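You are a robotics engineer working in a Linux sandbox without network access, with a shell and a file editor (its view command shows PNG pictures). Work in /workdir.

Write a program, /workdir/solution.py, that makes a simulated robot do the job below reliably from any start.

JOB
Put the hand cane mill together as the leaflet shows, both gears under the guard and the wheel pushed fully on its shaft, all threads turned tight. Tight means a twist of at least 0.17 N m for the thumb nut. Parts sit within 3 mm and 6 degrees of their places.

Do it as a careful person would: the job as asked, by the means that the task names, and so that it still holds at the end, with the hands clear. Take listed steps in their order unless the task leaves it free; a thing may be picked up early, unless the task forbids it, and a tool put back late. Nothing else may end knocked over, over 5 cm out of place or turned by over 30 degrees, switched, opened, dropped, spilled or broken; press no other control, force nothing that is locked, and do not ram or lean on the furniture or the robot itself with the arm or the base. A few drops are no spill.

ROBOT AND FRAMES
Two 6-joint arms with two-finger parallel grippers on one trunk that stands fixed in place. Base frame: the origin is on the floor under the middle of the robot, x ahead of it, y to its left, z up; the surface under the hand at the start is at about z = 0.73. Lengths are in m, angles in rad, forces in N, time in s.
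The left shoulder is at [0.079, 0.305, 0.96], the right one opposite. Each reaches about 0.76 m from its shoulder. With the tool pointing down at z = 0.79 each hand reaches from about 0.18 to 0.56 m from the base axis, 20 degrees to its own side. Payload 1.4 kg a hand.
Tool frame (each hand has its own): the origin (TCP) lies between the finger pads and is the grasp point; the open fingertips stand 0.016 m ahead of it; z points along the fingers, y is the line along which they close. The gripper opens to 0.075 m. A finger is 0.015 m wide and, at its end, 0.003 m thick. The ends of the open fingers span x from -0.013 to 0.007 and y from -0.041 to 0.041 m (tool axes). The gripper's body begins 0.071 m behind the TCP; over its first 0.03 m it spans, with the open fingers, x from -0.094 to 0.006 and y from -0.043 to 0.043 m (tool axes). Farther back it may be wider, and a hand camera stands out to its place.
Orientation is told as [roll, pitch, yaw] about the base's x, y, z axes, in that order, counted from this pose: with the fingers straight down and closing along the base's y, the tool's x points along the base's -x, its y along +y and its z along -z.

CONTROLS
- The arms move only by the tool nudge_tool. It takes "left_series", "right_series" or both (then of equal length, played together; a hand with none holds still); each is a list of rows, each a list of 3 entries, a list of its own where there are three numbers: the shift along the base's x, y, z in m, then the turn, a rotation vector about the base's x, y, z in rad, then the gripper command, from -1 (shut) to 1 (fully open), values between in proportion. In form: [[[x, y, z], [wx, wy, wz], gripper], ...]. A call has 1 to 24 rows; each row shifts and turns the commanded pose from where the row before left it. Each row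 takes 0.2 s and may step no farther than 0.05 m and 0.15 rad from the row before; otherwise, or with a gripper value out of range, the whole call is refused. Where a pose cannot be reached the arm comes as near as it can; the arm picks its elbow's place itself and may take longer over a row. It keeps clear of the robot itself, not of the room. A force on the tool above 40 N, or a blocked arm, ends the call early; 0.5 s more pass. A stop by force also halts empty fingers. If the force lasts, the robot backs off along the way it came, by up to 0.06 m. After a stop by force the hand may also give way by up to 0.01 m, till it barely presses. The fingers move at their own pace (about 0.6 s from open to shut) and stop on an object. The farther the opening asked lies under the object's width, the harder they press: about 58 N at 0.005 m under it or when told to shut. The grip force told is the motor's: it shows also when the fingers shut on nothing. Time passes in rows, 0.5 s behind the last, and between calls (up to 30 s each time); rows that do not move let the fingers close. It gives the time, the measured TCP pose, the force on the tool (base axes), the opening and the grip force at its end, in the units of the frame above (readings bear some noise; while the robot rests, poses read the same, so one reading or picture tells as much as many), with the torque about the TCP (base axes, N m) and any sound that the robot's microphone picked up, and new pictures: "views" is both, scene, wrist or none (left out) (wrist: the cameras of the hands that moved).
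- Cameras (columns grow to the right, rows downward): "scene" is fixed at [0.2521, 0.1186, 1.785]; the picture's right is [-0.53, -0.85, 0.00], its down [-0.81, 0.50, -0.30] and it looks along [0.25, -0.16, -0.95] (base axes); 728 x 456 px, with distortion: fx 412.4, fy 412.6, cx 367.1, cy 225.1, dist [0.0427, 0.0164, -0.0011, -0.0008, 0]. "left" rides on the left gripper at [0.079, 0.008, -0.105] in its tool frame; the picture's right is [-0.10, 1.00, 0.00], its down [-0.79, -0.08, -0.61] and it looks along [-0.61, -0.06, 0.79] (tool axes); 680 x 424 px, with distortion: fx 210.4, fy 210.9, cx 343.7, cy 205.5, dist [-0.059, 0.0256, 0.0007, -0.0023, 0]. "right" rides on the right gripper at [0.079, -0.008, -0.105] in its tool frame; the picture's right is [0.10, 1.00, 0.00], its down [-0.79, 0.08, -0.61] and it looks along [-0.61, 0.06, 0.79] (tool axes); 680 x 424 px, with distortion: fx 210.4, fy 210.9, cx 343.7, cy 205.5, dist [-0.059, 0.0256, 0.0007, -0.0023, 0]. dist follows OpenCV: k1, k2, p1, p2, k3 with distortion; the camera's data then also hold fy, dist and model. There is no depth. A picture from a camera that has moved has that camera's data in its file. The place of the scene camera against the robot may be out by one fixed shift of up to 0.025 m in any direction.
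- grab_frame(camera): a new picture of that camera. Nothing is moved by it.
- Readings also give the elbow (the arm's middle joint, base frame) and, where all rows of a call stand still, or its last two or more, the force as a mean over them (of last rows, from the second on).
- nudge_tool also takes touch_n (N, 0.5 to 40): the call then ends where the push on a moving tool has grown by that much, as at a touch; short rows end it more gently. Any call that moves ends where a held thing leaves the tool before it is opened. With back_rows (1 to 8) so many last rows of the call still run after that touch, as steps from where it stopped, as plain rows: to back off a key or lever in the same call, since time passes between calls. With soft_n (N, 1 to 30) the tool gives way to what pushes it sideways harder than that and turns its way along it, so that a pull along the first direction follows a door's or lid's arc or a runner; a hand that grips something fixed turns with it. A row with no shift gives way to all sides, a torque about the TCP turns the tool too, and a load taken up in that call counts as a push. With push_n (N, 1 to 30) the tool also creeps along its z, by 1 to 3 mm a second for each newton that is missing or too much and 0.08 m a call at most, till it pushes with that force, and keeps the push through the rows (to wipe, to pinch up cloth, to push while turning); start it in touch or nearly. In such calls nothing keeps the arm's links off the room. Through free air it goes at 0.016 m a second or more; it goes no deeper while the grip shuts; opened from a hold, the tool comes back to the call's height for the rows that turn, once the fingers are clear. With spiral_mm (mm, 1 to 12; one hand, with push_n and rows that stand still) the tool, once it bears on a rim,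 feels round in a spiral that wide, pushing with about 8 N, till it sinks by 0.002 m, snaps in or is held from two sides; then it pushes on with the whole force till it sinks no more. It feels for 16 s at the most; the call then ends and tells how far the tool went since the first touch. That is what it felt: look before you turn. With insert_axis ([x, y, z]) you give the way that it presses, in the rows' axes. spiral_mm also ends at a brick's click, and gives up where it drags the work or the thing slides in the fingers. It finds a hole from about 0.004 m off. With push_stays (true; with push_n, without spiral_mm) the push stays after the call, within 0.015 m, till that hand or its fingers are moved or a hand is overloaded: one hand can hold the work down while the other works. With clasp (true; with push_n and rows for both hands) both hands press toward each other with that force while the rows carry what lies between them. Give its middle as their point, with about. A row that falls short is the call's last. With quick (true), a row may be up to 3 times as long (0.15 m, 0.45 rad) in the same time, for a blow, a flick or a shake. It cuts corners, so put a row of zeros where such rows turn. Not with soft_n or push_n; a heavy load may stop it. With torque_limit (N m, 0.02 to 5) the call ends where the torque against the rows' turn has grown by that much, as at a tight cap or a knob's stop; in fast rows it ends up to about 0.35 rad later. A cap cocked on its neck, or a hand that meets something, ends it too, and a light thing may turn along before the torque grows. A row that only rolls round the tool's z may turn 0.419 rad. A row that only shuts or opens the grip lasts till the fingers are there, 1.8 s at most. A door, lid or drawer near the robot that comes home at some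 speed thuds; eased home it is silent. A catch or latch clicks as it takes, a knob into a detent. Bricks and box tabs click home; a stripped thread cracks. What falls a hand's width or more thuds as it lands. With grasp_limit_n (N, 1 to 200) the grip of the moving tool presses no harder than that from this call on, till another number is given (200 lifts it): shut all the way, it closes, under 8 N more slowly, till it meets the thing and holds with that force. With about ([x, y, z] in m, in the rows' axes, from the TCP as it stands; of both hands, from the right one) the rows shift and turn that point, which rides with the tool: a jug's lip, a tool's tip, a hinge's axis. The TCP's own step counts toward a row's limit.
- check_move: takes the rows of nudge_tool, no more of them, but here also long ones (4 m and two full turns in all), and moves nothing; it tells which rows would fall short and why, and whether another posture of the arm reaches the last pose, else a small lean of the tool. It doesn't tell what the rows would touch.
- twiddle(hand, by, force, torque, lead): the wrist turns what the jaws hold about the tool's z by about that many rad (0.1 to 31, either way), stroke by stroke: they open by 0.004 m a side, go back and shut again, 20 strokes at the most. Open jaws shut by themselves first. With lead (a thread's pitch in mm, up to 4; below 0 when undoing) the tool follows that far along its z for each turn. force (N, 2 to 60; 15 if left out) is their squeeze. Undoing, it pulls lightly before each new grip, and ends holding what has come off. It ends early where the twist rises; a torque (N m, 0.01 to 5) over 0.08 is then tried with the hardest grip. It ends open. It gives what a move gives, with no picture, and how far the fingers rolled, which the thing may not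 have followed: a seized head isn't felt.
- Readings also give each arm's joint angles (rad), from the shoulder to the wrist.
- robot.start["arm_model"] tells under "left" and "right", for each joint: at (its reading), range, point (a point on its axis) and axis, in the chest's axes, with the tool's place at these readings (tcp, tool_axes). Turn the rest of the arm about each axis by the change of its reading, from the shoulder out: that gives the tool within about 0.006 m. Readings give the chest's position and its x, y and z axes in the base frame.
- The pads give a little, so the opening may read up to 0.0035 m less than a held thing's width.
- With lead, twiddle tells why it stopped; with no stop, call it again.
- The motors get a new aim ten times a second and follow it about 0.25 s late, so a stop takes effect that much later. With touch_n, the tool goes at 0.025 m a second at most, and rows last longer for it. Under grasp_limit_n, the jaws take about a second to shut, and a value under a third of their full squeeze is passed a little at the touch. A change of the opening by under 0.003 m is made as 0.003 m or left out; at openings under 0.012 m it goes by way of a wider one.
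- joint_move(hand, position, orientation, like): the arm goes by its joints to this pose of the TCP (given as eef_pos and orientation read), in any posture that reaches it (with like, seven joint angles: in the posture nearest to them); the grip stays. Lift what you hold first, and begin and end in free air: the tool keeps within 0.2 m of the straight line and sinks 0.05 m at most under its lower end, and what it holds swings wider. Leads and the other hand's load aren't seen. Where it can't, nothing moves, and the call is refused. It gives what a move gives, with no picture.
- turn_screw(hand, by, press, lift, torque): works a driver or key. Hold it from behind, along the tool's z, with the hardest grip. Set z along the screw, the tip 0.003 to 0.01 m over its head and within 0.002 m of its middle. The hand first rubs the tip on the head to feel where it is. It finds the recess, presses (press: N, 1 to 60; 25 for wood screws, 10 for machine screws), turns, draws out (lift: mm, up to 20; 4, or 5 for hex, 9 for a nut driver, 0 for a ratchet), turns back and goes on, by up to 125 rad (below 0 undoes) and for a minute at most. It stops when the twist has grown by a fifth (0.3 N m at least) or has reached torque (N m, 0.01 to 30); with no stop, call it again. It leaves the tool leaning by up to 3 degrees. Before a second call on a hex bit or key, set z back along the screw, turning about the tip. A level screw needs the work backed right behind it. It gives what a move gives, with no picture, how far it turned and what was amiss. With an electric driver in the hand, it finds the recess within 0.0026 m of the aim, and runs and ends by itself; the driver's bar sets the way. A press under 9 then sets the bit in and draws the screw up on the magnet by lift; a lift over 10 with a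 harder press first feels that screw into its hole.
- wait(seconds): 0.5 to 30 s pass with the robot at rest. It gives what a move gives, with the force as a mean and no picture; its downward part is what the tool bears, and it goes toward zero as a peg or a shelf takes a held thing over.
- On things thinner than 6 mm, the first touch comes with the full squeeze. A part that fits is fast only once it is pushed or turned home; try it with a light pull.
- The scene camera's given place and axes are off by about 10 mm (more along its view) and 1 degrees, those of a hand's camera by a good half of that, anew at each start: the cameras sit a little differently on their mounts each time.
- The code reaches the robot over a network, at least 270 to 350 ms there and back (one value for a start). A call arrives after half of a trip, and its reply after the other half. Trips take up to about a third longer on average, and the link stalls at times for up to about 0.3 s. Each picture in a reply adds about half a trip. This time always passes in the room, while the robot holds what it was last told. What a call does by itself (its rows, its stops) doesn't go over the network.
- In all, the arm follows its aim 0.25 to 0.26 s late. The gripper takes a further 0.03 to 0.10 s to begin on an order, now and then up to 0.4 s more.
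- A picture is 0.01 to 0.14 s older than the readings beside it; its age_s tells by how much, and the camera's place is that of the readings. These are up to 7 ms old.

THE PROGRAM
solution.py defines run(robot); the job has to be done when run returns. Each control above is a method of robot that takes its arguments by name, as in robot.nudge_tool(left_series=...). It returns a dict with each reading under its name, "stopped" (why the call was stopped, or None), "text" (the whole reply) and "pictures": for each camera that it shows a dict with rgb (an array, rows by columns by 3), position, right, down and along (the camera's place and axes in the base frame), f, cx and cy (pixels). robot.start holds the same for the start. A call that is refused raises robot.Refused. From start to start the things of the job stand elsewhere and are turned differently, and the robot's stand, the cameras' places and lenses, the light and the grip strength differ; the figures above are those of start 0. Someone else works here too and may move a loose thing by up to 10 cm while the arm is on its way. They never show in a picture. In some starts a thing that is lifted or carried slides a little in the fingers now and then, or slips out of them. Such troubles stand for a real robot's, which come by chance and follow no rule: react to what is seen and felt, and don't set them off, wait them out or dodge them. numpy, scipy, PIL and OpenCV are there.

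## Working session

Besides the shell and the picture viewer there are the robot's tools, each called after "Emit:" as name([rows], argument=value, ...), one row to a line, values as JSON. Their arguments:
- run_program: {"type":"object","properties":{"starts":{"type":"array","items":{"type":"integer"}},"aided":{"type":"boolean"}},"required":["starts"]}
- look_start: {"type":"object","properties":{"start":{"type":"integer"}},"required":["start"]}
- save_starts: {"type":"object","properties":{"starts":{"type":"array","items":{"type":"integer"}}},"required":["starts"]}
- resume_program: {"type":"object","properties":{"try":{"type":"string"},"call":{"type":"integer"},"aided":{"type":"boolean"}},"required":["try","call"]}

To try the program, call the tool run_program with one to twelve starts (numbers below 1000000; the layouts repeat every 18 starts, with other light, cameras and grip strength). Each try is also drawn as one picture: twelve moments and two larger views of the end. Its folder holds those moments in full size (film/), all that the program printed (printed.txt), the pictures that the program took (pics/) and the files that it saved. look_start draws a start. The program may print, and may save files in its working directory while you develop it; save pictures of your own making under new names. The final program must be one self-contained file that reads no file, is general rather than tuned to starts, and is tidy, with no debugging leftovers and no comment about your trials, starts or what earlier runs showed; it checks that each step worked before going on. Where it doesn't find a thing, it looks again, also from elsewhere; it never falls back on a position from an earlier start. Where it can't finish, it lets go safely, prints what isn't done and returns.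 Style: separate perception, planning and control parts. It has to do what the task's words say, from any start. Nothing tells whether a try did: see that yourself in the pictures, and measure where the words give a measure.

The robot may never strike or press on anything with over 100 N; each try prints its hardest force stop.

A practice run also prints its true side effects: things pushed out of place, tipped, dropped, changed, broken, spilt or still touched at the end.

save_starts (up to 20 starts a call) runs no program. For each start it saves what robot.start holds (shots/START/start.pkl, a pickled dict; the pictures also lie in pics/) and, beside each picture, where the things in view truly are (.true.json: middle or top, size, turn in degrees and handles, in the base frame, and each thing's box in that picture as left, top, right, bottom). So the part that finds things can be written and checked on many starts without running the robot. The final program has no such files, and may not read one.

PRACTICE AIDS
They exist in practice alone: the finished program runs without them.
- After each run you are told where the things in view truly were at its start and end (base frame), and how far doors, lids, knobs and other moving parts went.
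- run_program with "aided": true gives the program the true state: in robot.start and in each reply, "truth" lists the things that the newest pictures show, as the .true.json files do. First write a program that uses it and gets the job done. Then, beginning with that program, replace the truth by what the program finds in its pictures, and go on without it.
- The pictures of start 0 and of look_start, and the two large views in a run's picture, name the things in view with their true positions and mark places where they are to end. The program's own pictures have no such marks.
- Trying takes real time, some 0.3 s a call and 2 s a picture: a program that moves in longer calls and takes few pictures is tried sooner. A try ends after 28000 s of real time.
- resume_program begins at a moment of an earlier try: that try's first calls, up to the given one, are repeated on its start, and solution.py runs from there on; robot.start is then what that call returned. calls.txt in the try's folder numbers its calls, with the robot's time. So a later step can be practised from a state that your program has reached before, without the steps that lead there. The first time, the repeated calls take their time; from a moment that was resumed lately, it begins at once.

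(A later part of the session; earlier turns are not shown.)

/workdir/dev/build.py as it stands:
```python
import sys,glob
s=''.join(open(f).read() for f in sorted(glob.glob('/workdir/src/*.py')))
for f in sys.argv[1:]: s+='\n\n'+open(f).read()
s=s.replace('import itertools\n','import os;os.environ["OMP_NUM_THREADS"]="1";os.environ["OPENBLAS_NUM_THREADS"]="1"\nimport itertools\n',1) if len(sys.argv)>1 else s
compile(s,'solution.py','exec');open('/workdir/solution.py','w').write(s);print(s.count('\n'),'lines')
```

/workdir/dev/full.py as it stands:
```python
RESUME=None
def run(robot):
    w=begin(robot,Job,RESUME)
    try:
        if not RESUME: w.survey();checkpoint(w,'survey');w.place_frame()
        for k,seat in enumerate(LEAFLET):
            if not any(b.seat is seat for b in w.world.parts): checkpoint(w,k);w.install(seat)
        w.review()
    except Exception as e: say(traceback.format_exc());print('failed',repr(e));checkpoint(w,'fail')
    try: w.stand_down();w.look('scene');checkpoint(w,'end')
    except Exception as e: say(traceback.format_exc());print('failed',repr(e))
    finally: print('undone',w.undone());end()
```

```bash
cd /workdir && cat src/g_planner.py | tail -n +331
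```

```text
    return goals


def hanging_goals(kind, T, spots):
    """Ways to put a thing down just as it hangs in the hand."""
    poses = pose(R=turns(Z, np.arange(0, 360, 30) * DEG) @ T[:3, :3])
    lowest = apply(poses[0], kind.shape.vertices)[:, 2].min()
    return [Goal(line(shifted(P, spot - np.r_[apply(P, kind.shape.middle)[:2], lowest]), 0.035 * Z)) for spot in spots for P in poses]


class Stops:
    """Goals of one thing, with the cost of each grasp there for each arm. Collisions are checked on demand."""

    def __init__(self, arms, space, kind, goals, added=0.0):
        self.arms, self.kind, self.goals, self.grasps = arms, kind, goals, Grasps.of(kind)
        self.spaces = beside_parked(space, arms)
        poses, levels = self.grasps.poses, {}
        self.costs = np.full((len(arms), len(goals), len(poses)), np.inf, np.float32)
        for j, goal in enumerate(goals):
            T = goal.way[-1]
            key = tuple(T[2].round(5))
            if key not in levels:
                levels[key] = Space([]).hand_gap(T @ poses, self.grasps.widths, False) > 0.8 * MM
            usable = levels[key] & (-poses[:, :3, 2] @ (way_back(goal.way) @ T[:3, :3]) >= np.cos(goal.lean))
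            for a, arm in enumerate(arms):
                self.costs[a, j, usable] = posture_costs(arm.chain, goal.way, poses[usable]) + goal.cost
            if goal.rest is not None:
                usable = np.isfinite(self.costs[:, j]).any(0)
                self.costs[:, j, usable] += 2 * blindness(space, kind.shape, goal.mouth, poses[usable]) ** 2
        self.costs += self.grasps.costs / 2 + added
        self.checked = np.zeros(self.costs.shape, bool)
        self.best = self.grasps.by_family(self.costs)

    def member(self, a, j, family):
        members = np.flatnonzero(self.grasps.family == family)
        return members[self.costs[a, j, members].argmin()]

    def confirm(self, a, j, family, elsewhere):
        """Whether the family's best grasp is known to be free. If not, checks a batch of the most promising."""
        if self.checked[a, j, self.member(a, j, family)]:
            return True
        total = np.where(self.checked[a, j], np.inf, self.costs[a, j] + elsewhere[self.grasps.family])
        batch = np.argsort(total)[:min(16 + self.checked[a, j].sum(), np.isfinite(total).sum())]
        self.costs[a, j, batch] += clearance_cost(way_gaps(self.arms[a].chain, self.spaces[a], self.kind, self.goals[j].way,
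                                                           self.grasps.poses[batch], self.grasps.widths[batch]))
        self.checked[a, j, batch] = True
        self.best[a, j] = self.grasps.by_family(self.costs[a, j])
        return False


class Router:
    """Finds how to bring a thing from where it lies to a goal, by way of regrasps on the table if need be."""
    LEG_COST = 3.0

    def __init__(self, arms, space, kind, lift, goals, spots, shunned=0.0):
        self.arms, self.space, self.kind, self.spots = arms, space, kind, spots
        self.first = Stops(arms, space, kind, [Goal(lift)], shunned)
        self.last = Stops(arms, space, kind, goals)

    def first_leg(self):
        """The first leg of the cheapest route, or None."""
        cost, hops = self._search(self._direct)
        if cost > 2 * self.LEG_COST and np.isfinite(self.first.best).any() and self.kind.beds and self.spots:
            self.between = Stops(self.arms, self.space, self.kind, table_goals(self.kind, self.spots))
            cost, hops = min((cost, hops), self._search(self._by_stopovers), key=lambda route: route[0])
        self.cost, self.hops = cost, hops
        if not hops:
            return None
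        a, family, _, (stops, j) = hops[0]
        grasps, goal = stops.grasps, stops.goals[j]
        taken, left = self.first.member(a, 0, family), stops.member(a, j, family)
        twin = grasps.poses[left] @ inv(grasps.poses[taken])
        goal = goal._replace(way=goal.way @ twin, rest=None if goal.rest is None else goal.rest @ twin)
        return Leg(self.arms[a], grasps.poses[taken], grasps.widths[taken], goal)

    def _direct(self):
        total = self.first.best + self.last.best
        a, j, family = np.unravel_index(total.argmin(), total.shape)
        return total[a, j, family], [(a, family, (self.first, 0), (self.last, j))]

    def _by_stopovers(self):
        table, finish = self.between.best, self.last.best.min(1)
        holding, trail, best = self.first.best[:, 0], [], (np.inf, [])
        for depth in (1, 2, 3):
            arrive = (holding[:, None] + table).transpose(1, 0, 2).reshape(table.shape[1], -1)
            regrasp = (arrive.min(1) + self.LEG_COST)[None, :, None] + table
            holding = regrasp.min(1)
            trail.append((arrive.argmin(1), regrasp.argmin(1)))
            total = holding + finish
            if total.min() < best[0]:
                a, family = np.unravel_index(total.argmin(), total.shape)
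                target, hops = (self.last, self.last.best[a, :, family].argmin()), []
                for came_with, taken_from in trail[::-1]:
                    origin = (self.between, taken_from[a, family])
                    hops.append((a, family, origin, target))
                    target, (a, family) = origin, np.unravel_index(came_with[origin[1]], total.shape)
                best = total.min(), [(a, family, (self.first, 0), target)] + hops[::-1]
            if best[0] < (depth + 2) * self.LEG_COST:
                break
        return best

    @staticmethod
    def _search(cheapest):
        """Checks the cheapest route for collisions, batch by batch, until it has passed all checks."""
        for _ in range(500):
            cost, hops = cheapest()
            if not np.isfinite(cost):
                break
            visits = [(a, family, here, there) for a, family, *ends in hops for here, there in (ends, ends[::-1])]
            visits.sort(key=lambda visit: len(visit[2][0].goals))
            if all(stops.confirm(a, j, family, other.best[a, k]) for a, family, (stops, j), (other, k) in visits):
                return cost, hops
        return np.inf, []


def slanted_leg(arms, space, kind, lift):
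    """A way to take a thing that no square grasp reaches: closed on at a slant, it swivels or wedges in the fingers."""
    grasps, thing, skin = Grasps.of(kind), Space([(kind.shape, SAME)], floor=-np.inf), kind.shape.skin(3)
    picks = RANDOM.integers(len(grasps.poses), size=40000)
    slants = RANDOM.uniform(-0.85, 0.85, (len(picks), 3)) * (1, 0.06, 1)
    poses = grasps.poses[picks] @ pose(PAD, Rotation.from_rotvec(slants).as_matrix()) @ pose(-PAD)
    legs = []
    for arm, room in zip(arms, beside_parked(space, arms)):
        costs = posture_costs(arm.chain, lift, poses) + 4 * norm(slants) ** 2 + grasps.costs[picks] / 2
        left = np.argsort(costs)[:min(np.isfinite(costs).sum(), 5000)]
        left = left[room.hand_gap(lift[-1] @ poses[left], ajar(grasps.widths[picks[left]]), False) > 2.5 * MM][:400]
        points = apply(inv(poses[left]), skin)
        between = (abs(points[..., 0]) < 11 * MM) & (abs(points[..., 2] - 3 * MM) < 13 * MM)
        widths = 2 * abs(points[..., 1] * between).max(1, initial=0)
        gaps = np.minimum(thing.hand_gap(poses[left], ajar(widths)) + MM,
                          way_gaps(arm.chain, room, kind, lift, poses[left], widths) - MM)
        legs += [(cost, Leg(arm, poses[k], width, None, True))
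                 for cost, k, width in zip(costs[left] + clearance_cost(gaps), left, widths) if np.isfinite(cost)]
    return min(legs, key=lambda leg: leg[0])[1] if legs else None


def work_site(floor):
    """A place for the frame near the robot's middle, turned so that the hands reach all its seats."""
    sites = np.array([flat_pose(SITE_X, y, TABLE, SITE_YAW) for y in sorted(np.arange(-0.2, 0.2, 0.01), key=abs)])
    return sites[np.minimum(floor.room(apply(sites, FRAME.shape.skin(10))).min(1), 0.015).argmax()]


def frame_path(floor, start, goal):
    """Poses by which the frame can go over the bare table from start to goal, as short and as clear as can be."""
    outline = thinned(FRAME.shape.skin(8) * (1, 1, 0), 0.008)
    outline = outline[(abs(outline[:, :2]) > FRAME.shape.high[:2] - 4 * MM).any(1)]
    first = np.r_[start[:2, 3], heading(start)]
    last = np.r_[goal[:2, 3], first[2] + wrap(heading(goal) - first[2])]
    shares = np.linspace(0, 1, 14)[1:, None]
    vias, spread = np.array([first + (last - first) * k / 4 for k in (1, 2, 3)]), np.array([0.07, 0.06, 0.6])
    for _ in range(12):
        tries = vias + RANDOM.standard_normal((200, 3, 3)) * spread * np.linspace(0, 1, 200)[:, None, None]
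        corners = np.concatenate([np.tile(first, (200, 1, 1)), tries, np.tile(last, (200, 1, 1))], axis=1)
        ways = (corners[:, :-1, None] + np.diff(corners, axis=1)[:, :, None] * shares).reshape(200, -1, 3)
        poses = pose(np.dstack([ways[..., :2], np.full(ways.shape[:2], TABLE)]), turns(Z, ways[..., 2]))
        lengths = norm(np.diff(ways, axis=1, prepend=corners[:, :1]) * (1, 1, 0.1))
        crowding = np.maximum(0.022 - floor.room(apply(poses, outline)).min(-1), 0) / 0.02
        turning = abs(np.diff(ways[..., 2], prepend=first[2])) * ramp(abs(ways[..., 0] - 0.39), 0.03, 0.2)
        best = np.argmin((lengths * (1 + 12 * crowding ** 2 + 3 * lengths) + 0.15 * turning).sum(1))
        vias, spread = tries[best], 0.75 * spread
    return np.concatenate([start[None], poses[best]])


def carrying_legs(arms, space, path):
    """For each arm a grasp on a post, such that together they carry the frame as far along the path as they can."""
    grasps = Grasps.of(FRAME)
    usable = np.flatnonzero((grasps.poses[:, 2, 2] < -0.3)
                            & (Space([(FRAME.shape, SAME)], floor=-1).hand_gap(grasps.poses, grasps.widths + 0.014) > 4 * MM))
    poses, widths = grasps.poses[usable], grasps.widths[usable] + 0.02
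    strains = []
    for arm in arms:
        q = arm.chain.solve(path[:, None] @ poses)
        strain = np.maximum(arm.chain.strain(q), arm.chain.strain(arm.chain.solve(shifted(path[:, None] @ poses, 0.035 * Z))))
        strain[1:][~(abs(np.diff(q, axis=0)).max(-1) < 0.5)] = np.inf
        strains.append(np.maximum.accumulate(strain))
    counts = np.minimum((strains[0] < 1.3).sum(0)[:, None], (strains[1] < 1.3).sum(0))
    done = np.r_[0, np.cumsum([norm(step_between(A, B) * (1, 1, 0, 0, 0, 0.15)) for A, B in zip(path, path[1:])])]
    left, right = np.indices(counts.shape)
    middles = (poses[left, :2, 3] + poses[right, :2, 3]) / 2
    costs = (30 * (done[-1] - done[counts - 1]) + 2 * (counts < len(path)) + 20 * norm(middles)
             + strains[0][counts - 1, left] + strains[1][counts - 1, right] + 2 * (poses[left, 2, 2] + poses[right, 2, 2]))
    costs[(counts < 4) | (abs(middles[..., 0]) > 0.02)] = np.inf
    apart = {}
    for i, j in zip(*np.unravel_index(np.argsort(costs, axis=None)[:np.isfinite(costs).sum()], costs.shape)):
        if i not in apart:
            hand = Space(hand_solids(poses[i], widths[i], FINGER_HULLS) + [(CAMERA_STALK, poses[i])], floor=-1)
            apart[i] = np.isfinite(costs[i])
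            apart[i][apart[i]] = hand.hand_gap(poses[apart[i]], widths[apart[i]], False) > 0.02
        way = path[:counts[i, j]]
        if apart[i][j] and _clear_together(arms, space, way, poses[[i, j]], widths[[i, j]]):
            return [Leg(arm, poses[g], grasps.widths[usable[g]], Goal(way)) for arm, g in zip(arms, (i, j))]
    return None


def _clear_together(arms, space, way, grasps, openings):
    for T in way[np.linspace(len(way) - 1, 0, 5).astype(int)]:
        postures = [arm.chain.solve(T @ grasp) for arm, grasp in zip(arms, grasps)]
        for this, other in ((0, 1), (1, 0)):
            links = list(zip(ARM_LINKS, arms[other].chain.links(postures[other])))
            room = space.plus(links[1:])
            if min(room.hand_gap((T @ grasps[this])[None], openings[this], False)[0],
                   room.arm_gap(arms[this].chain, postures[this][None])[0]) < 0.015:
                return False
    return True


def pushing_pose(arms, space, shape, target, point, direction, across, opening, distance):
    """The arm, and the pose of its hand, that ends a push at a point of a thing that has then come to target.

    The fingertips stand side by side along across.
    """
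    ahead = np.c_[np.cross(across, direction), across, direction]
    tilted = turns(across, np.arange(-75, 76, 5) * DEG) @ ahead
    R = np.concatenate([tilted, tilted @ HALF_TURNS['z']])
    tools = pose(point - R @ FINGERTIP, R)
    costs = np.array([np.maximum(*(arm.chain.strain(arm.chain.solve(shifted(tools, -d * direction))) for d in (0, distance)))
                      + 0.1 * np.nan_to_num(norm(arm.chain.solve(tools) - arm.tool.q)) for arm in arms])
    costs += 2 * (1 - R[:, :, 2] @ unit(direction - Z))
    thing, backs = Space([(shape, target)], floor=-np.inf), np.arange(0, 14, 0.5) * MM
    for a, k in zip(*np.unravel_index(np.argsort(costs, axis=None)[:np.isfinite(costs).sum()], costs.shape)):
        clear = thing.hand_gap(shifted(tools[k], -backs[:, None] * direction), opening) > 0
        T = shifted(tools[k], -backs[clear.argmax()] * direction)
        if clear.any() and space.hand_gap(line(T, -distance * direction, 0.008), opening).min() > 2 * MM:
            return arms[a], T
    return None, None


def reachable_goal(arm, space, kind, goals, grasp, width):
    """A good one of the goals for a thing that is already in the hand, or None."""
    costs = np.array([goal.cost + 0.2 * RANDOM.random() + posture_costs(arm.chain, goal.way, grasp[None])[0] for goal in goals])
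    for j in np.argsort(costs)[:np.isfinite(costs).sum()]:
        goal = goals[j]
        if (-(goal.way[-1] @ grasp)[:3, 2] @ way_back(goal.way) > np.cos(min(goal.lean + 3 * DEG, np.pi))
                and way_gaps(arm.chain, space, kind, goal.way, grasp[None], np.array([width]))[0] > 0):
            return goal
    return None


def twisting_pose(arms, point):
    """The arm and the pose, pointing straight down with its pads at the point, that leave the wrist most room to roll."""
    tools = pose(point + PAD, turns(Z, np.arange(0, 360, 5) * DEG) @ TOOL_DOWN)
    postures = [arm.chain.solve(tools) for arm in arms]
    costs = np.array([arm.chain.strain(q) + np.nan_to_num(abs(q[:, 5]) + 0.2 * norm(q - arm.tool.q))
                      for arm, q in zip(arms, postures)])
    a, k = np.unravel_index(costs.argmin(), costs.shape)
    return arms[a], tools[k]
```

```bash
cd /workdir && cat src/f_world.py; cat dev/wrap.py
```

```text
# ======================================================================================
# Perception: searching the pictures for things
# ======================================================================================
COLOURS = (BLUE, BRASS, RED, YELLOW)


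def some_of(rows, count):
    return rows[np.linspace(0, len(rows) - 1, min(count, len(rows))).astype(int)]


def paint_marks(members, count):
    """About count points (x, y, z, paint) inside the coloured solids of a group, as many for each member."""
    marks = [np.c_[apply(T, shape.marks[:, :3]), shape.marks[:, 3]][np.isin(shape.marks[:, 3], COLOURS)]
             for shape, T in members]
    return np.vstack([some_of(m, count // max(sum(len(m) > 0 for m in marks), 1)) for m in marks])


class Clues:
    """The paints and edges in a view that the known things do not account for."""

    def __init__(self, view, skip, middle):
        self.picture, self.to_camera = picture, to_camera = view.picture, inv(view.camera)
        self.scale = picture.focal[0] / norm(apply(to_camera, middle))
        free = np.ones((picture.height, picture.width), np.float32)
        for shape, T in in_camera(view, skip):
            for corners in shape.corners[1 if shape.paints[0] == WHITE and len(shape.corners) > 1 else 0:]:
                points = apply(T, corners)
                if points[:, 2].min() > 0.005:
                    cv2.fillConvexPoly(free, cv2.convexHull(picture.project(points).round().astype(np.int32)), 0)
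        self.free = free = cv2.erode(free, np.ones((3, 3)))
        blur = max(2 * MM * self.scale, 0.5)
        grain = cv2.GaussianBlur(picture.grain * free[..., None], (0, 0), blur) * np.hypot(1, blur)
        self.grain = grain / np.maximum(norm(grain), 1)[..., None]
        self.paints = {paint: cv2.GaussianBlur(picture.paints[paint] * free, (0, 0), blur) for paint in COLOURS}

    def _at(self, image, points):
        pixels = self.picture.project(points)
        return np.concatenate([self.picture.sample(image, pixels[i:i + 30000]) for i in range(0, len(pixels), 30000)])

    def interest(self, kind, points):
        """How much of the kind's paint, or else how many edges, there are around each point."""
        image = self.paints[kind.paint] if kind.paint in COLOURS else norm(self.grain) ** 2
        image = cv2.GaussianBlur(image, (0, 0), 0.35 * kind.shape.radius * self.scale)
        return self._at(image, apply(self.to_camera, points)[:, None])[:, 0]

    def paint_score(self, marks, poses):
        poses = (self.to_camera @ poses).astype(np.float32)
        return sum(self._at(self.paints[paint], apply(poses, marks[marks[:, 3] == paint, :3].astype(np.float32))).sum(1)
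                   for paint in set(marks[:, 3])) / max(len(marks), 1)

    def edge_score(self, shape, poses, count):
        poses, edges = (self.to_camera @ poses).astype(np.float32), shape.edges
        index = np.r_[some_of(np.flatnonzero(~edges.smooth), count),
                      some_of(np.flatnonzero(edges.smooth), int(count * edges.smooth.sum() / (~edges.smooth).sum()))]
        points, along, normals = (v[index].astype(np.float32) for v in edges[:3])
        eye = inv(poses)[:, :3, 3].astype(np.float32)
        front = [eye @ n.T > (n * points).sum(1) for n in (normals[:, 0], normals[:, 1])]
        weight = np.where(front[0] != front[1], 1, 0.5 * (front[0] & ~edges.smooth[index]))
        ends = [apply(poses, points + k * along) for k in (0, 1e-3)]
        u, v = np.moveaxis(ends[1][..., :2] / ends[1][..., 2:] - ends[0][..., :2] / ends[0][..., 2:], -1, 0)
        grain = self._at(self.grain, ends[0])
        agree = (grain[..., 0] * (v * v - u * u) - grain[..., 1] * 2 * u * v) / (u * u + v * v + 1e-12)
        return (weight * agree).sum(1) / weight.sum(1)


def resting_turns(kind, beds, step):
    """The poses, about its middle, in which a thing can rest, leaving out those that look alike."""
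    found = []
    for bed in beds:
        alike = (abs((bed @ kind.twins)[:, 2, :3] - bed[2, :3]).max(1) < 0.01).sum()
        found += [flat_pose(0, 0, 0, yaw) @ bed for yaw in np.arange(0, 2 * np.pi / alike - 1e-3, step)]
    return np.array(found)


def apart(kind, A, B):
    """The largest distance between like points of a thing in the poses A (an array) and B."""
    corners = kind.shape.middle + np.vstack([np.diag(kind.shape.high - kind.shape.low), np.zeros(3)]) / 2
    return norm(apply(A[:, None] @ kind.twins, corners) - apply(B, corners)).max(-1).min(-1)


def find(kind, views, places, skip, beds, contents=(), most_places=1200, tries=10):
    """The fits, best first, of a thing with its contents that rests at one of the places (points on a support)."""
    clues = [Clues(view, skip, places.mean(0)) for view in views]
    if len(places) > most_places:
        lifted = places + Z * min(kind.shape.high - kind.shape.low) / 2
        places = places[np.argsort(-sum(clue.interest(kind, lifted) for clue in clues))[:most_places]]
    members = [(kind.shape, SAME)] + [(k.shape, T) for k, T in contents]
    poses = resting_turns(kind, beds, min(15 * DEG, 0.011 / kind.shape.radius))
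    poses = shifted(poses[None], places[:, None]).reshape(-1, 4, 4)
    for mark_count, edge_count, keep in ((14, 0 if len(paint_marks(members, 14)) else 16, 30000), (28, 30, 2500),
                                         (60, 150, 400)):
        sample = paint_marks(members, mark_count)
        score = np.concatenate([sum(clue.paint_score(sample, batch)
                                    + (clue.edge_score(kind.shape, batch, edge_count) if edge_count else 0)
                                    for clue in clues) for batch in np.array_split(poses, len(poses) // 4000 + 1)])
        poses = poses[np.argsort(-score)[:keep]]
    fits = []
    while len(poses) and len(fits) < tries:
        T = poses[0]
        poses = poses[apart(kind, poses, T) > max(0.3 * kind.shape.radius, 0.008)]
        turn = min(6, 0.3 / kind.shape.radius)
        doubt = scatter((3, 3, 7), (turn / 2, turn / 2, turn), T[:3, :3])
        fits.append(fit(views, members, T, doubt, skip))
    return sorted((f for f in fits if f.count), key=lambda f: -merit(f))


def crease_contrast(view, shaft):
    """How clear an edge the view shows along the roller's hexagon end, for each of 30 turns of its six creases."""
    picture, angles = view.picture, np.arange(180) * 2 * DEG
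    outward, T = np.c_[0 * angles, np.cos(angles), np.sin(angles)], inv(view.camera) @ shaft.pose
    points = apply(T, (7 * outward[:, None] + np.arange(72, 91, 2)[:, None] * X) * MM)
    hidden = first_hits(in_camera(view, [shaft]), unit(points).reshape(-1, 3))[0].reshape(180, -1) < norm(points)
    facing = ramp(-(outward @ T[:3, :3].T * unit(points[:, 0])).sum(1), 0.6, 0.8)
    pixels = picture.project(points)
    along = unit(pixels[:, -1] - pixels[:, 0])[:, :, None, None]
    slope = picture.sample(picture.slope_y, pixels) * along[:, 0] - picture.sample(picture.slope_x, pixels) * along[:, 1]
    contrast = facing * norm((slope * (picture.shows(points) & ~hidden)[..., None]).mean(1))
    return contrast.reshape(6, 30).sum(0) / (facing.reshape(6, 30).sum(0) + 0.2)


def evidence(found):
    return (found.score - 0.25) * found.count


def merit(found):
    return (found.score - 0.25) * found.count ** 0.5


# ======================================================================================
# Perception: what is known of the room
# ======================================================================================
SIDES = ('left', 'right')
CREDIBLE = 0.44
Shot = namedtuple('Shot', 'name picture camera')


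def credible(found):
    return found.score > CREDIBLE and found.count >= 20


def nudges(body):
    """The ways in which a thing may have been pushed along what it stands on."""
    return [scatter((s, s, 0.3), (0.3, 0.3, a), body.pose[:3, :3]) for s, a in ((2.5, 4), (7, 12))]


def slips(body):
    """The ways in which a held thing may have slid between the fingers."""
    return [scatter((s, 0.1 * s, s), (0.3 * a, a, 0.3 * a), body.local[:3, :3]) for s, a in ((1.5, 2.5), (5, 9))]


def middle_of(body):
    return apply(body.pose, body.kind.shape.middle)


def read_pose(reply, side):
    roll, pitch, yaw = reply[side + '_orientation']
    return pose(reply[side + '_eef_pos'], turns(Z, yaw) @ turns(Y, pitch) @ turns(X, roll) @ TOOL_DOWN)


def given_pose(data):
    return pose(data['position'], orthonormal(np.c_[data['right'], data['down'], data['along']]))


def ground(xs, ys, spacing):
    return np.array(list(itertools.product(np.arange(*xs, spacing), np.arange(*ys, spacing), [TABLE])))


class World:
    """The arms, the cameras and the things of the job, kept up to date from readings and pictures."""

    def __init__(self, start):
        self.estimate = estimate = Estimate()
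        chest = pose(start['chest position'], orthonormal(np.transpose(start['chest axes'])))
        self.tools = {side: Tool(estimate, Chain(start['arm_model'][side], chest)) for side in SIDES}
        self.follow(start)
        given = {name: given_pose(data) for name, data in start['pictures'].items()}
        self.cameras = {side: Node(estimate, self.tools[side], inv(read_pose(start, side)) @ given[side],
                                   scatter((3.5, 3.5, 5.5), 0.35)) for side in SIDES}
        self.cameras['scene'] = Node(estimate, None, given['scene'], scatter((14, 14, 20), 0.9))
        self.frame = Body(estimate, FRAME)
        self.trays = [Body(estimate, kind) for kind in KIT]
        self.kit = {tray: [(Body(estimate, kind), T) for kind, T in KIT[tray.kind]] for tray in self.trays}
        self.parts = [body for tray in self.trays for body, _ in self.kit[tray]]
        self.bodies = [self.frame] + self.trays + self.parts
        self.shaft = next(body for body in self.parts if body.kind is LONG)
        self.finger_looks = dict.fromkeys(SIDES, 0)

    def follow(self, reply):
        for side, tool in self.tools.items():
            coarse = tool.chain.posture(reply[side + '_joint angles'])
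            fine = tool.chain.solve(shifted(read_pose(reply, side), tool.chain.shift))
            tool.follow(fine if abs(fine - coarse).max() < 0.03 else coarse, reply[side + '_grip_width'])

    def known(self):
        return [body for body in self.bodies if not body.lost]

    def view(self, name, picture):
        solids = [(body, body.kind.shape, body.pose) for body in self.known()]
        solids += [(tool, shape, T) for tool in self.tools.values() for shape, T in tool.solids()
                   if shape is not CAMERA_STALK or tool is not self.cameras[name].parent]
        return View(picture, self.cameras[name].pose, solids)

    def _correct(self, camera, node, found, floor):
        pull = found.pull + found.information @ step_between(node.pose, found.pose)
        self.estimate.correct(camera, node, found.information, pull, floor)

    def take_in(self, name, body, found, slack=0.0):
        """Corrects the estimate by a fit. Blur makes things look smaller or larger, so its depth counts for less."""
        camera, shape = self.cameras[name], body.kind.shape
        ray = apply(inv(body.pose), camera.pose[:3, 3]) - shape.middle
        depth = np.r_[unit(ray), 0, 0, 0] * ray.dot(ray) / shape.radius * (0.0010 if name == 'scene' else 0.0014)
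        floor = scatter(0.12 + 0.8 * norm(ray) + 2 * slack, 0.08 + 0.5 * slack) + np.outer(depth, depth)
        self._correct(camera, body, found, floor)

    def find_layout(self, name, picture):
        """Looks for whichever of the frame and the trays are not known yet."""
        reaches = [((0.25, 0.75), (-0.5, 0.5), 0.005), ((0.38, 0.72), (0, 0.7), 0.008), ((0.38, 0.72), (-0.7, 0), 0.008)]
        for body, region in zip([self.frame] + self.trays, reaches):
            if body.lost:
                view, kind, contents = self.view(name, picture), body.kind, KIT.get(body.kind, ())
                fits = find(kind, [view], ground(*region), (), kind.every_bed, contents, 5000 if contents else 900, 4)
                if fits and fits[0].score > CREDIBLE:
                    T = fits[0].pose
                    body.reset(None, flat_pose(*T[:2, 3], TABLE, heading(T)), scatter((40, 40, 0.3), (0.05, 0.05, 5)))
                    self.take_in(name, body, fits[0], 1.0)
                    body.lost = False
                    for part, local in self.kit.get(body, ()):
                        part.reset(body, local, scatter((1.2, 1.2, 0.3), (0.4, 0.4, 1.5), local[:3, :3]))
                        part.lost = part.kind is CHUTE

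    def _fit_fingers(self, name, picture):
        """Finds how the camera sits on its hand from the outline of the fingers."""
        tool, camera = self.tools[name], self.cameras[name]
        found = fit([self.view(name, picture)], hand_solids(SAME, tool.opening, FINGER_BLADES)[:2], tool.pose,
                    self.estimate.doubt(camera, tool) + scatter(0.5, 0.1), [tool], rim_only=True)
        if found.score > 0.55:
            self._correct(camera, tool, found, scatter(1.2, 0.4))
            self.finger_looks[name] += 1

    def _blur(self, name, picture, body):
        """How many pixels the body may lie from where it is expected."""
        T = inv(self.cameras[name].pose) @ body.pose
        middle = carried(pose(body.kind.shape.middle))[:3]
        doubt = middle @ self.estimate.doubt(self.cameras[name], body) @ middle.T
        return np.sqrt(np.trace(doubt) / 2) * picture.focal[0] / norm(apply(T, body.kind.shape.middle))

    def _orient(self, name, picture, bodies):
        """Finds roughly where the camera is from the paints and then the edges of the bodies, as one rigid group."""
        anchor, view = bodies[0], self.view(name, picture)
        members = [(body.kind.shape, inv(anchor.pose) @ body.pose) for body in bodies]
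        doubt = self.estimate.doubt(self.cameras[name], anchor)
        draws = 1.3 * RANDOM.standard_normal((12000, 6))
        steps = draws @ square_root(doubt).T
        poses = anchor.pose @ pose(steps[:, :3], Rotation.from_rotvec(steps[:, 3:]).as_matrix())
        score = Clues(view, self.bodies, anchor.pose[:3, 3]).paint_score(paint_marks(members, 120), poses)
        for k in np.argsort(0.002 * (draws ** 2).sum(1) - score)[[0, 3, 10]]:
            found = fit([view], members, poses[k], 0.15 * doubt + scatter(2, 0.3), bodies)
            if found.score > CREDIBLE:
                return self.take_in(name, anchor, found, 0.7)

    @staticmethod
    def _best_fit(views, body, doubt, shifts):
        """A fit of the body where it is expected or, if that fits clearly better, moved by one of the shifts."""
        found, moved = fit(views, [(body.kind.shape, SAME)], body.pose, doubt, [body]), None
        for shift in shifts:
            other = fit(views, [(body.kind.shape, SAME)], body.pose, doubt + shift, [body])
            if (credible(other) and other.score > found.score + 0.03
                    and evidence(other) > evidence(found) + 0.1 * abs(evidence(found)) + min(7, 0.2 * other.count)):
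                found, moved = other, shift
        return found, moved

    def measure(self, name, picture, body, shifts=()):
        """Fits one body, and takes the fit in if the picture bears it out.

        shifts lists covariances of ways in which it may have moved.
        """
        doubt = self.estimate.doubt(self.cameras[name], body) * 1.5 + scatter(0.3, 0.15)
        found, moved = self._best_fit([self.view(name, picture)], body, doubt, shifts)
        if credible(found):
            if moved is not None:
                body.loosen(moved)
                body.unsure = True
            self.take_in(name, body, found)
        return found

    def triangulate(self, body, shots):
        """Settles how a thing sits in the hand from shots that both hands' cameras took of it as it is now."""
        views = [self.view(shot.name, shot.picture) for shot in shots]
        found = self._best_fit(views, body, scatter(1, 1.5), slips(body))[0]
        if credible(found):
            body.reset(body.parent, inv(body.parent.pose) @ found.pose, scatter(0.8, 1.0))
            for shot in shots:
                self.measure(shot.name, shot.picture, body)

    def look(self, name, picture, shifts=None):
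        """Brings the estimate in line with a picture, and gives the fits of the bodies that it shows.

        shifts maps bodies that may have moved to the ways in which they may have.
        """
        camera, shifts = self.cameras[name], shifts or {}
        if name in SIDES and self.finger_looks[name] < 5 and not self.load_of(camera.parent):
            self._fit_fingers(name, picture)

        def size(body):
            points = apply(inv(camera.pose) @ body.pose, body.kind.shape.marks[:, :3])
            return picture.shows(points).mean() * body.kind.shape.radius / norm(points).mean()

        shown = sorted((body for body in self.known() if size(body) > 0.02), key=size, reverse=True)
        at_rest = [body for body in shown if not body.held]
        if len(at_rest) > 2 and min(self._blur(name, picture, body) for body in at_rest) > 4:
            self._orient(name, picture, at_rest[:12])
        shown.sort(key=lambda body: body in shifts and body is not self.frame)
        shifts = {self.frame: nudges(self.frame)[:1], **shifts}
        return {body: self.measure(name, picture, body, shifts.get(body, ()))
                for body in shown if self._blur(name, picture, body) < 9}

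    def places(self, middle, radius, spacing=0.005):
        """Points near the middle on which a thing can rest: on the table, in the trays and on the frame's base."""
        points = ground(middle[0] + np.array([-radius, radius]), middle[1] + np.array([-radius, radius]), spacing)
        points = points[(norm(points[:, :2] - middle[:2]) < radius) & (points[:, 0] > NEAR_EDGE)]
        for body, height in [(tray, TRAY_FLOOR) for tray in self.trays] + [(self.frame, FRAME_BASE)]:
            over = (abs(apply(inv(body.pose), points)[:, :2]) < body.kind.shape.high[:2]).all(1)
            points[over & (not body.lost), 2] = TABLE + height
        return points

    def search(self, body, shot, middle, radius):
        """Fits, best first, of a lost body near the middle."""
        views = [self.view(shot.name, shot.picture)._replace(camera=shot.camera)]
        kind, places = body.kind, self.places(middle, radius)
        fits = find(kind, views, places, [body], kind.every_bed) if len(places) else []
        fits.append(fit(views, [(kind.shape, SAME)], body.pose, scatter(3, 4), [body]))
        return sorted((f for f in fits if f.count >= 20 and self._has_room(body, f.pose)), key=merit, reverse=True)

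    def _has_room(self, body, T):
        points = apply(T, body.kind.shape.marks[:, :3])
        return all((other.kind.shape.distance(apply(inv(other.pose), points)) < -3 * MM).mean() < 0.2
                   for other in self.known() if other is not body)

    def adopt(self, body, found):
        """Takes a fit as the pose of a body that was lost."""
        body.reset(None, found.pose, np.linalg.inv(found.information + np.linalg.inv(scatter(3, 4))) + scatter(2, 1.5))
        body.lost, body.seat = False, None
        if (abs(apply(inv(self.frame.pose) @ body.pose, body.kind.shape.middle)[:2]) < (0.125, 0.085)).all():
            body.move_to(self.frame)

    def constrain(self, a, b, T, covariance):
        """Takes in that node b is at T in node a, give or take the covariance."""
        information = np.linalg.inv(covariance)
        pull = information @ step_between(self.estimate.relation(a, b)[0], T)
        self.estimate.correct(a, b, information, pull, np.zeros((6, 6)))

    def grasp(self, body, tool, grasp):
        """Closing fingers draw a thing to their middle and square it to their faces."""
        body.move_to(tool)
        body.seat, body.unsure = None, False
        body.loosen(scatter((0.3, 2.0, 0.3), (2.5, 0.6, 2.5), body.local[:3, :3]))
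        self.constrain(body, tool, grasp, scatter((50, 0.5, 50), (0.8, 50, 0.8)))
        tool.load = min(body.kind.mass, 1.0)

    def release(self, body, parent=None):
        body.parent.load = 0.0
        body.move_to(parent)

    def load_of(self, tool):
        return next((body for body in self.parts if body.parent is tool), None)
import pickle,time,os,sys,traceback
np.set_printoptions(precision=1,suppress=True,linewidth=200)
U6=np.r_[[1e3]*3,[1/DEG]*3]
class Log:
    rows=[];text=None;calls=0;truth=None;worker=None;t0=time.time();depth=0
def say(*a): print(Log.calls,' '*Log.depth,*a,file=Log.text,flush=True)
class Spy:
    def __init__(s,robot,start=None): s.r=robot;s.start=start or robot.start;s.Refused=robot.Refused
    def __getattr__(s,n):
        def f(**k):
            Log.calls+=1;r=getattr(s.r,n)(**k)
            if r.get('truth'): Log.truth=r['truth'];Log.carry=bool(Log.worker) and Log.worker.arms[0].tool.load>1;moved(r['truth'])
            if n!='grab_frame':
                Log.rows.append(dict(call=Log.calls,kind=n,args=k,reply={a:b for a,b in r.items() if a!='pictures' and (a!='text' or r['stopped'] or n!='nudge_tool')}))
                snd=[l for l in r['text'].split('\n') if 'sound' in l.lower() or 'heard' in l.lower()]
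                snd+=[l for l in r['text'].split('\n') if 'out of reach' in l]
                if r['stopped'] or snd or n!='nudge_tool': say('!!',n,r['stopped'],snd,r.get('fingers rolled',''))
            else: Log.pic=r['pictures']
            return r
        return f
def state(w):
    W=w.world;N=W.estimate.nodes;ix=lambda n:None if n is None else N.index(n)
    plain=lambda o,skip:{k:v for k,v in vars(o).items() if k not in skip}
    return dict(P=W.estimate.covariance.copy(),fl=dict(W.finger_looks),
      nodes=[dict(plain(n,('estimate','chain','parent','kind','seat','rows')),**({} if isinstance(n,Tool) else dict(parent=ix(n.parent))),**(dict(seat=None if n.seat is None else [s is n.seat for s in LEAFLET].index(True)) if isinstance(n,Body) else {})) for n in N],
      arms=[dict(aim=a.aim,goal=a.goal,trim=a.trim,grip=a.grip,held_width=a.held_width,dropped=a.dropped) for a in w.arms])
def restore(w,s):
    W=w.world;N=W.estimate.nodes;W.finger_looks=dict(s['fl'])
    if 'P' in s: W.estimate.covariance=s['P'].copy()
    for n,d in zip(N,s['nodes']):
        d=dict(d)
        if 'parent' in d: d['parent']=None if d['parent'] is None else N[d['parent']]
        if d.get('seat') is not None: d['seat']=LEAFLET[d['seat']]
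        vars(n).update(d)
        if isinstance(n,Tool) and not s.get('old'): n.chain.adjust(n.errors[0])
    for a,d in zip(w.arms,s['arms']): vars(a).update(d)
def truth_rel(w):
    T=Log.truth or [];f=[t for t in T if t['name']=='cane mill frame']
    if not f: return ''
    f=f[0];TF=flat_pose(*f['centre'][:2],TABLE,f['yaw']*DEG)
    return ' '.join(f"{t['name'].split()[-2][:3]}{(apply(inv(TF),t['centre'])*1e3).round().astype(int)}t{t['tilt']}" for t in T if t is not f and norm(apply(inv(TF),t['centre'])[:2])<.125)+f" F{f['centre'][:2]}{f['yaw']}"
def checkpoint(w,tag):
    say('TRUTH',truth_rel(w))
    pickle.dump(dict(state=state(w),calls=Log.calls,start=Log.start),open(f'ck_{tag}.pkl','wb'));say('CHECKPOINT',tag,'call',Log.calls,'t',int(time.time()-Log.t0),'cpu',int(time.process_time()))
def nm(a):
    if isinstance(a,Body): return a.kind.name.replace(' ','_')+str(Log.worker.world.bodies.index(a))
    if isinstance(a,Arm): return a.side
    if isinstance(a,Leg): return f'{a.arm.side} w{a.width*1e3:.0f} g{a.grasp[:3,3]*1e3} z{(a.grasp[:3,2]*100).round().astype(int)} '+('slanted' if a.slanted else 'seat' if a.goal.rest is not None else f'to {a.goal.way[-1][:3,3]*1e3}')
    if isinstance(a,Seat): return a.kind.name
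    if isinstance(a,Fit): return f'fit {a.score:.2f}/{a.count}'
    if isinstance(a,np.ndarray): return str(a*1e3) if a.size<7 else ''
    return f'{a:.4g}' if isinstance(a,float) else str(a) if isinstance(a,(str,int)) else ''
def trace(cls,name,after=None,quiet=False):
    f=getattr(cls,name)
    def g(self,*a,**k):
        if not quiet: say(name,*[nm(x) for x in a])
        Log.depth+=1
        try: r=f(self,*a,**k)
        except Trouble as e: say('TROUBLE',name,e);raise
        finally: Log.depth-=1
        if after: after(self,r,*a,**k)
        return r
    setattr(cls,name,g)
def after_look(w,fits,name,shifts=None,data=None):
    s=state(w);del s['P']
    Log.rows.append(dict(call=Log.calls if data is None else 0,kind='look',name=name,state=s,truth=Log.truth,meta={k:v for k,v in (data or Log.pic[name]).items() if k!='rgb'}))
    B=w.world.bodies
    say('look',name,' '.join(f"{'*' if shifts and b in shifts else ''}{b.kind.name[:3]}{B.index(b)}:{f.score*100:.0f}/{f.count}{'L' if b.lost else ''}{'U' if b.held and b.unsure else ''}" for b,f in fits.items() if f.count>=20 or shifts and b in shifts))
_play=play
def play(aims,**k):
    try: _play(aims,**k)
    finally:
        r=next(iter(aims)).reply
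        for a,rows in aims.items(): say(' >',a.side[0],len(rows),'p',a.tool.pose[:3,3]*1e3,'lag',a.lag()*1e3,rotvec(a.chain.tool(a.goal)[:3,:3]@a.chain.tool(a.tool.q)[:3,:3].T)/DEG,'F',np.array(r[a.side+'_ft_force']),'w %.1f'%(a.tool.opening*1e3))
if not getattr(Worker,'traced',0):
    Worker.traced=1
    trace(Looker,'look',after_look,True)
    trace(World,'search',lambda w,r,b,*a:say(' ->',*[nm(f)+str(apply(f.pose,b.kind.shape.middle)*1e3) for f in r[:3]]))
    trace(World,'adopt')
    _tri=World.triangulate
    def tri(w,b,shots):
        L=b.local;_tri(w,b,shots);say('triangulate',step_between(L,b.local)*U6)
    World.triangulate=tri
    trace(Router,'first_leg',lambda s,r:say('route',''.join('LR'[h[0]] for h in s.hops),'%.1f'%s.cost),True)
    trace(Job,'examine',lambda s,r,*a:say('OFF',r.shift*1e3,'%.1f'%(r.turn/DEG)))
    for cls in (Looker,Worker,Job):
        for n,f in list(vars(cls).items()):
            if callable(f) and n not in('look','use','goals','spots','choose','watch','__init__','spot','examine','_hunches','find_strays','undone') and not isinstance(f,staticmethod): trace(cls,n,lambda s,r,*a,**k:r is not None and not isinstance(r,(tuple,dict,list,np.ndarray)) and not callable(r) and say(' =',nm(r) or r))
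def moved(T):
    """Logs things that jump while no hand holds them."""
    W=Log.worker.world if Log.worker else None
    held=[middle_of(b) for b in W.parts if b.held] if W else []
    for t in T:
        c=np.array(t['centre']);old=Log.seen.setdefault(t['name'],[])
        d=[norm(c-o) for o in old];many={'half bearing':4,'double bearing':2,'thumb nut':2}.get(t['name'],1)
        if not d or (min(d)>.004 and len(old)<many): old.append(c);continue
        k=int(np.argmin(d))
        if d[k]>.004 and not any(norm(c-h)<.04 for h in held) and not Log.carry: say('MOVED',t['name'],old[k]*1e3,c*1e3,'tilt',t['tilt'])
        if many==1 or d[k]<=.004: old[k]=c
        else: old.append(c)
Log.seen={};Log.carry=False
def begin(robot,cls,resume=None):
    Log.text=open('log.txt','w');Log.truth=robot.start.get('truth')
    ck=resume and pickle.load(open(resume,'rb'))
    Log.start=ck['start'] if ck else robot.start
    w=Log.worker=cls(Spy(robot,Log.start))
    if ck: restore(w,ck['state']);Log.calls=ck['calls']
    return w
def end():
    pickle.dump(dict(rows=Log.rows,start={k:v for k,v in Log.start.items()}),open('log.pkl','wb'));say('END t',int(time.time()-Log.t0),'cpu',int(time.process_time()))
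```

```bash
cd /workdir && time python dev/replay.py 017_start0 017_start6 2>&1 | tail -20; python dev/build.py && python dev/lint.py; python dev/build.py dev/wrap.py dev/full.py
```

```text
017_start0 11 new 11 mean [-0.8 -1.7  0.1] rms 2.2 | old 11 mean [-0.  -7.8  0.2] rms 9.1 off [-0.3  0.3  0.1 -1.4 -1.7 -2.4] [-0.3 -0.2 -0.1  0.4 -1.3  2.4] mem 274
017_start6 44 new 10 mean [0.1 0.1 0.1] rms 1.2 | old 11 mean [  0.1 -18.6   0.1] rms 22.1 off [ 0.9  0.3  0.3 -7.2  3.7  5.2] [-0.2 -0.1  0.5 -0.6 -0.3  0.6] mem 307
2765 lines
unused local angles in lathe
unused local section in basin
unused local i in basin
unused local j in basin
unused local index in edges
unused local k in frame_shape
unused local section in wheel_shape
unused local across in round_grips
unused local middle in __init__
unused local root in fit
unused local points in edge_score
unused local along in edge_score
unused local eye in edge_score
unused local chest in __init__
unused local links in arm_gap
unused local worth in viewpoints
unused local pad in __init__
unused local depth in __init__
unused local eyes in blindness
unused local lead in seat_goals
unused local tippy in table_goals
unused local lowest in hanging_goals
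unused local k in settle
unused local time in glide_together
unused local view in _turn_frame_right
unused: ['run', 'NONE']
unknown attrs: {'MOST_TRIM', 'CORNER', 'JOINTS', 'CELL', 'LEG_COST', 'DEVIATIONS', 'STIFFNESS'}
long lines: 11 of 2765
2892 lines
real	0m23.548s
user	0m23.116s
sys	0m0.494s
```

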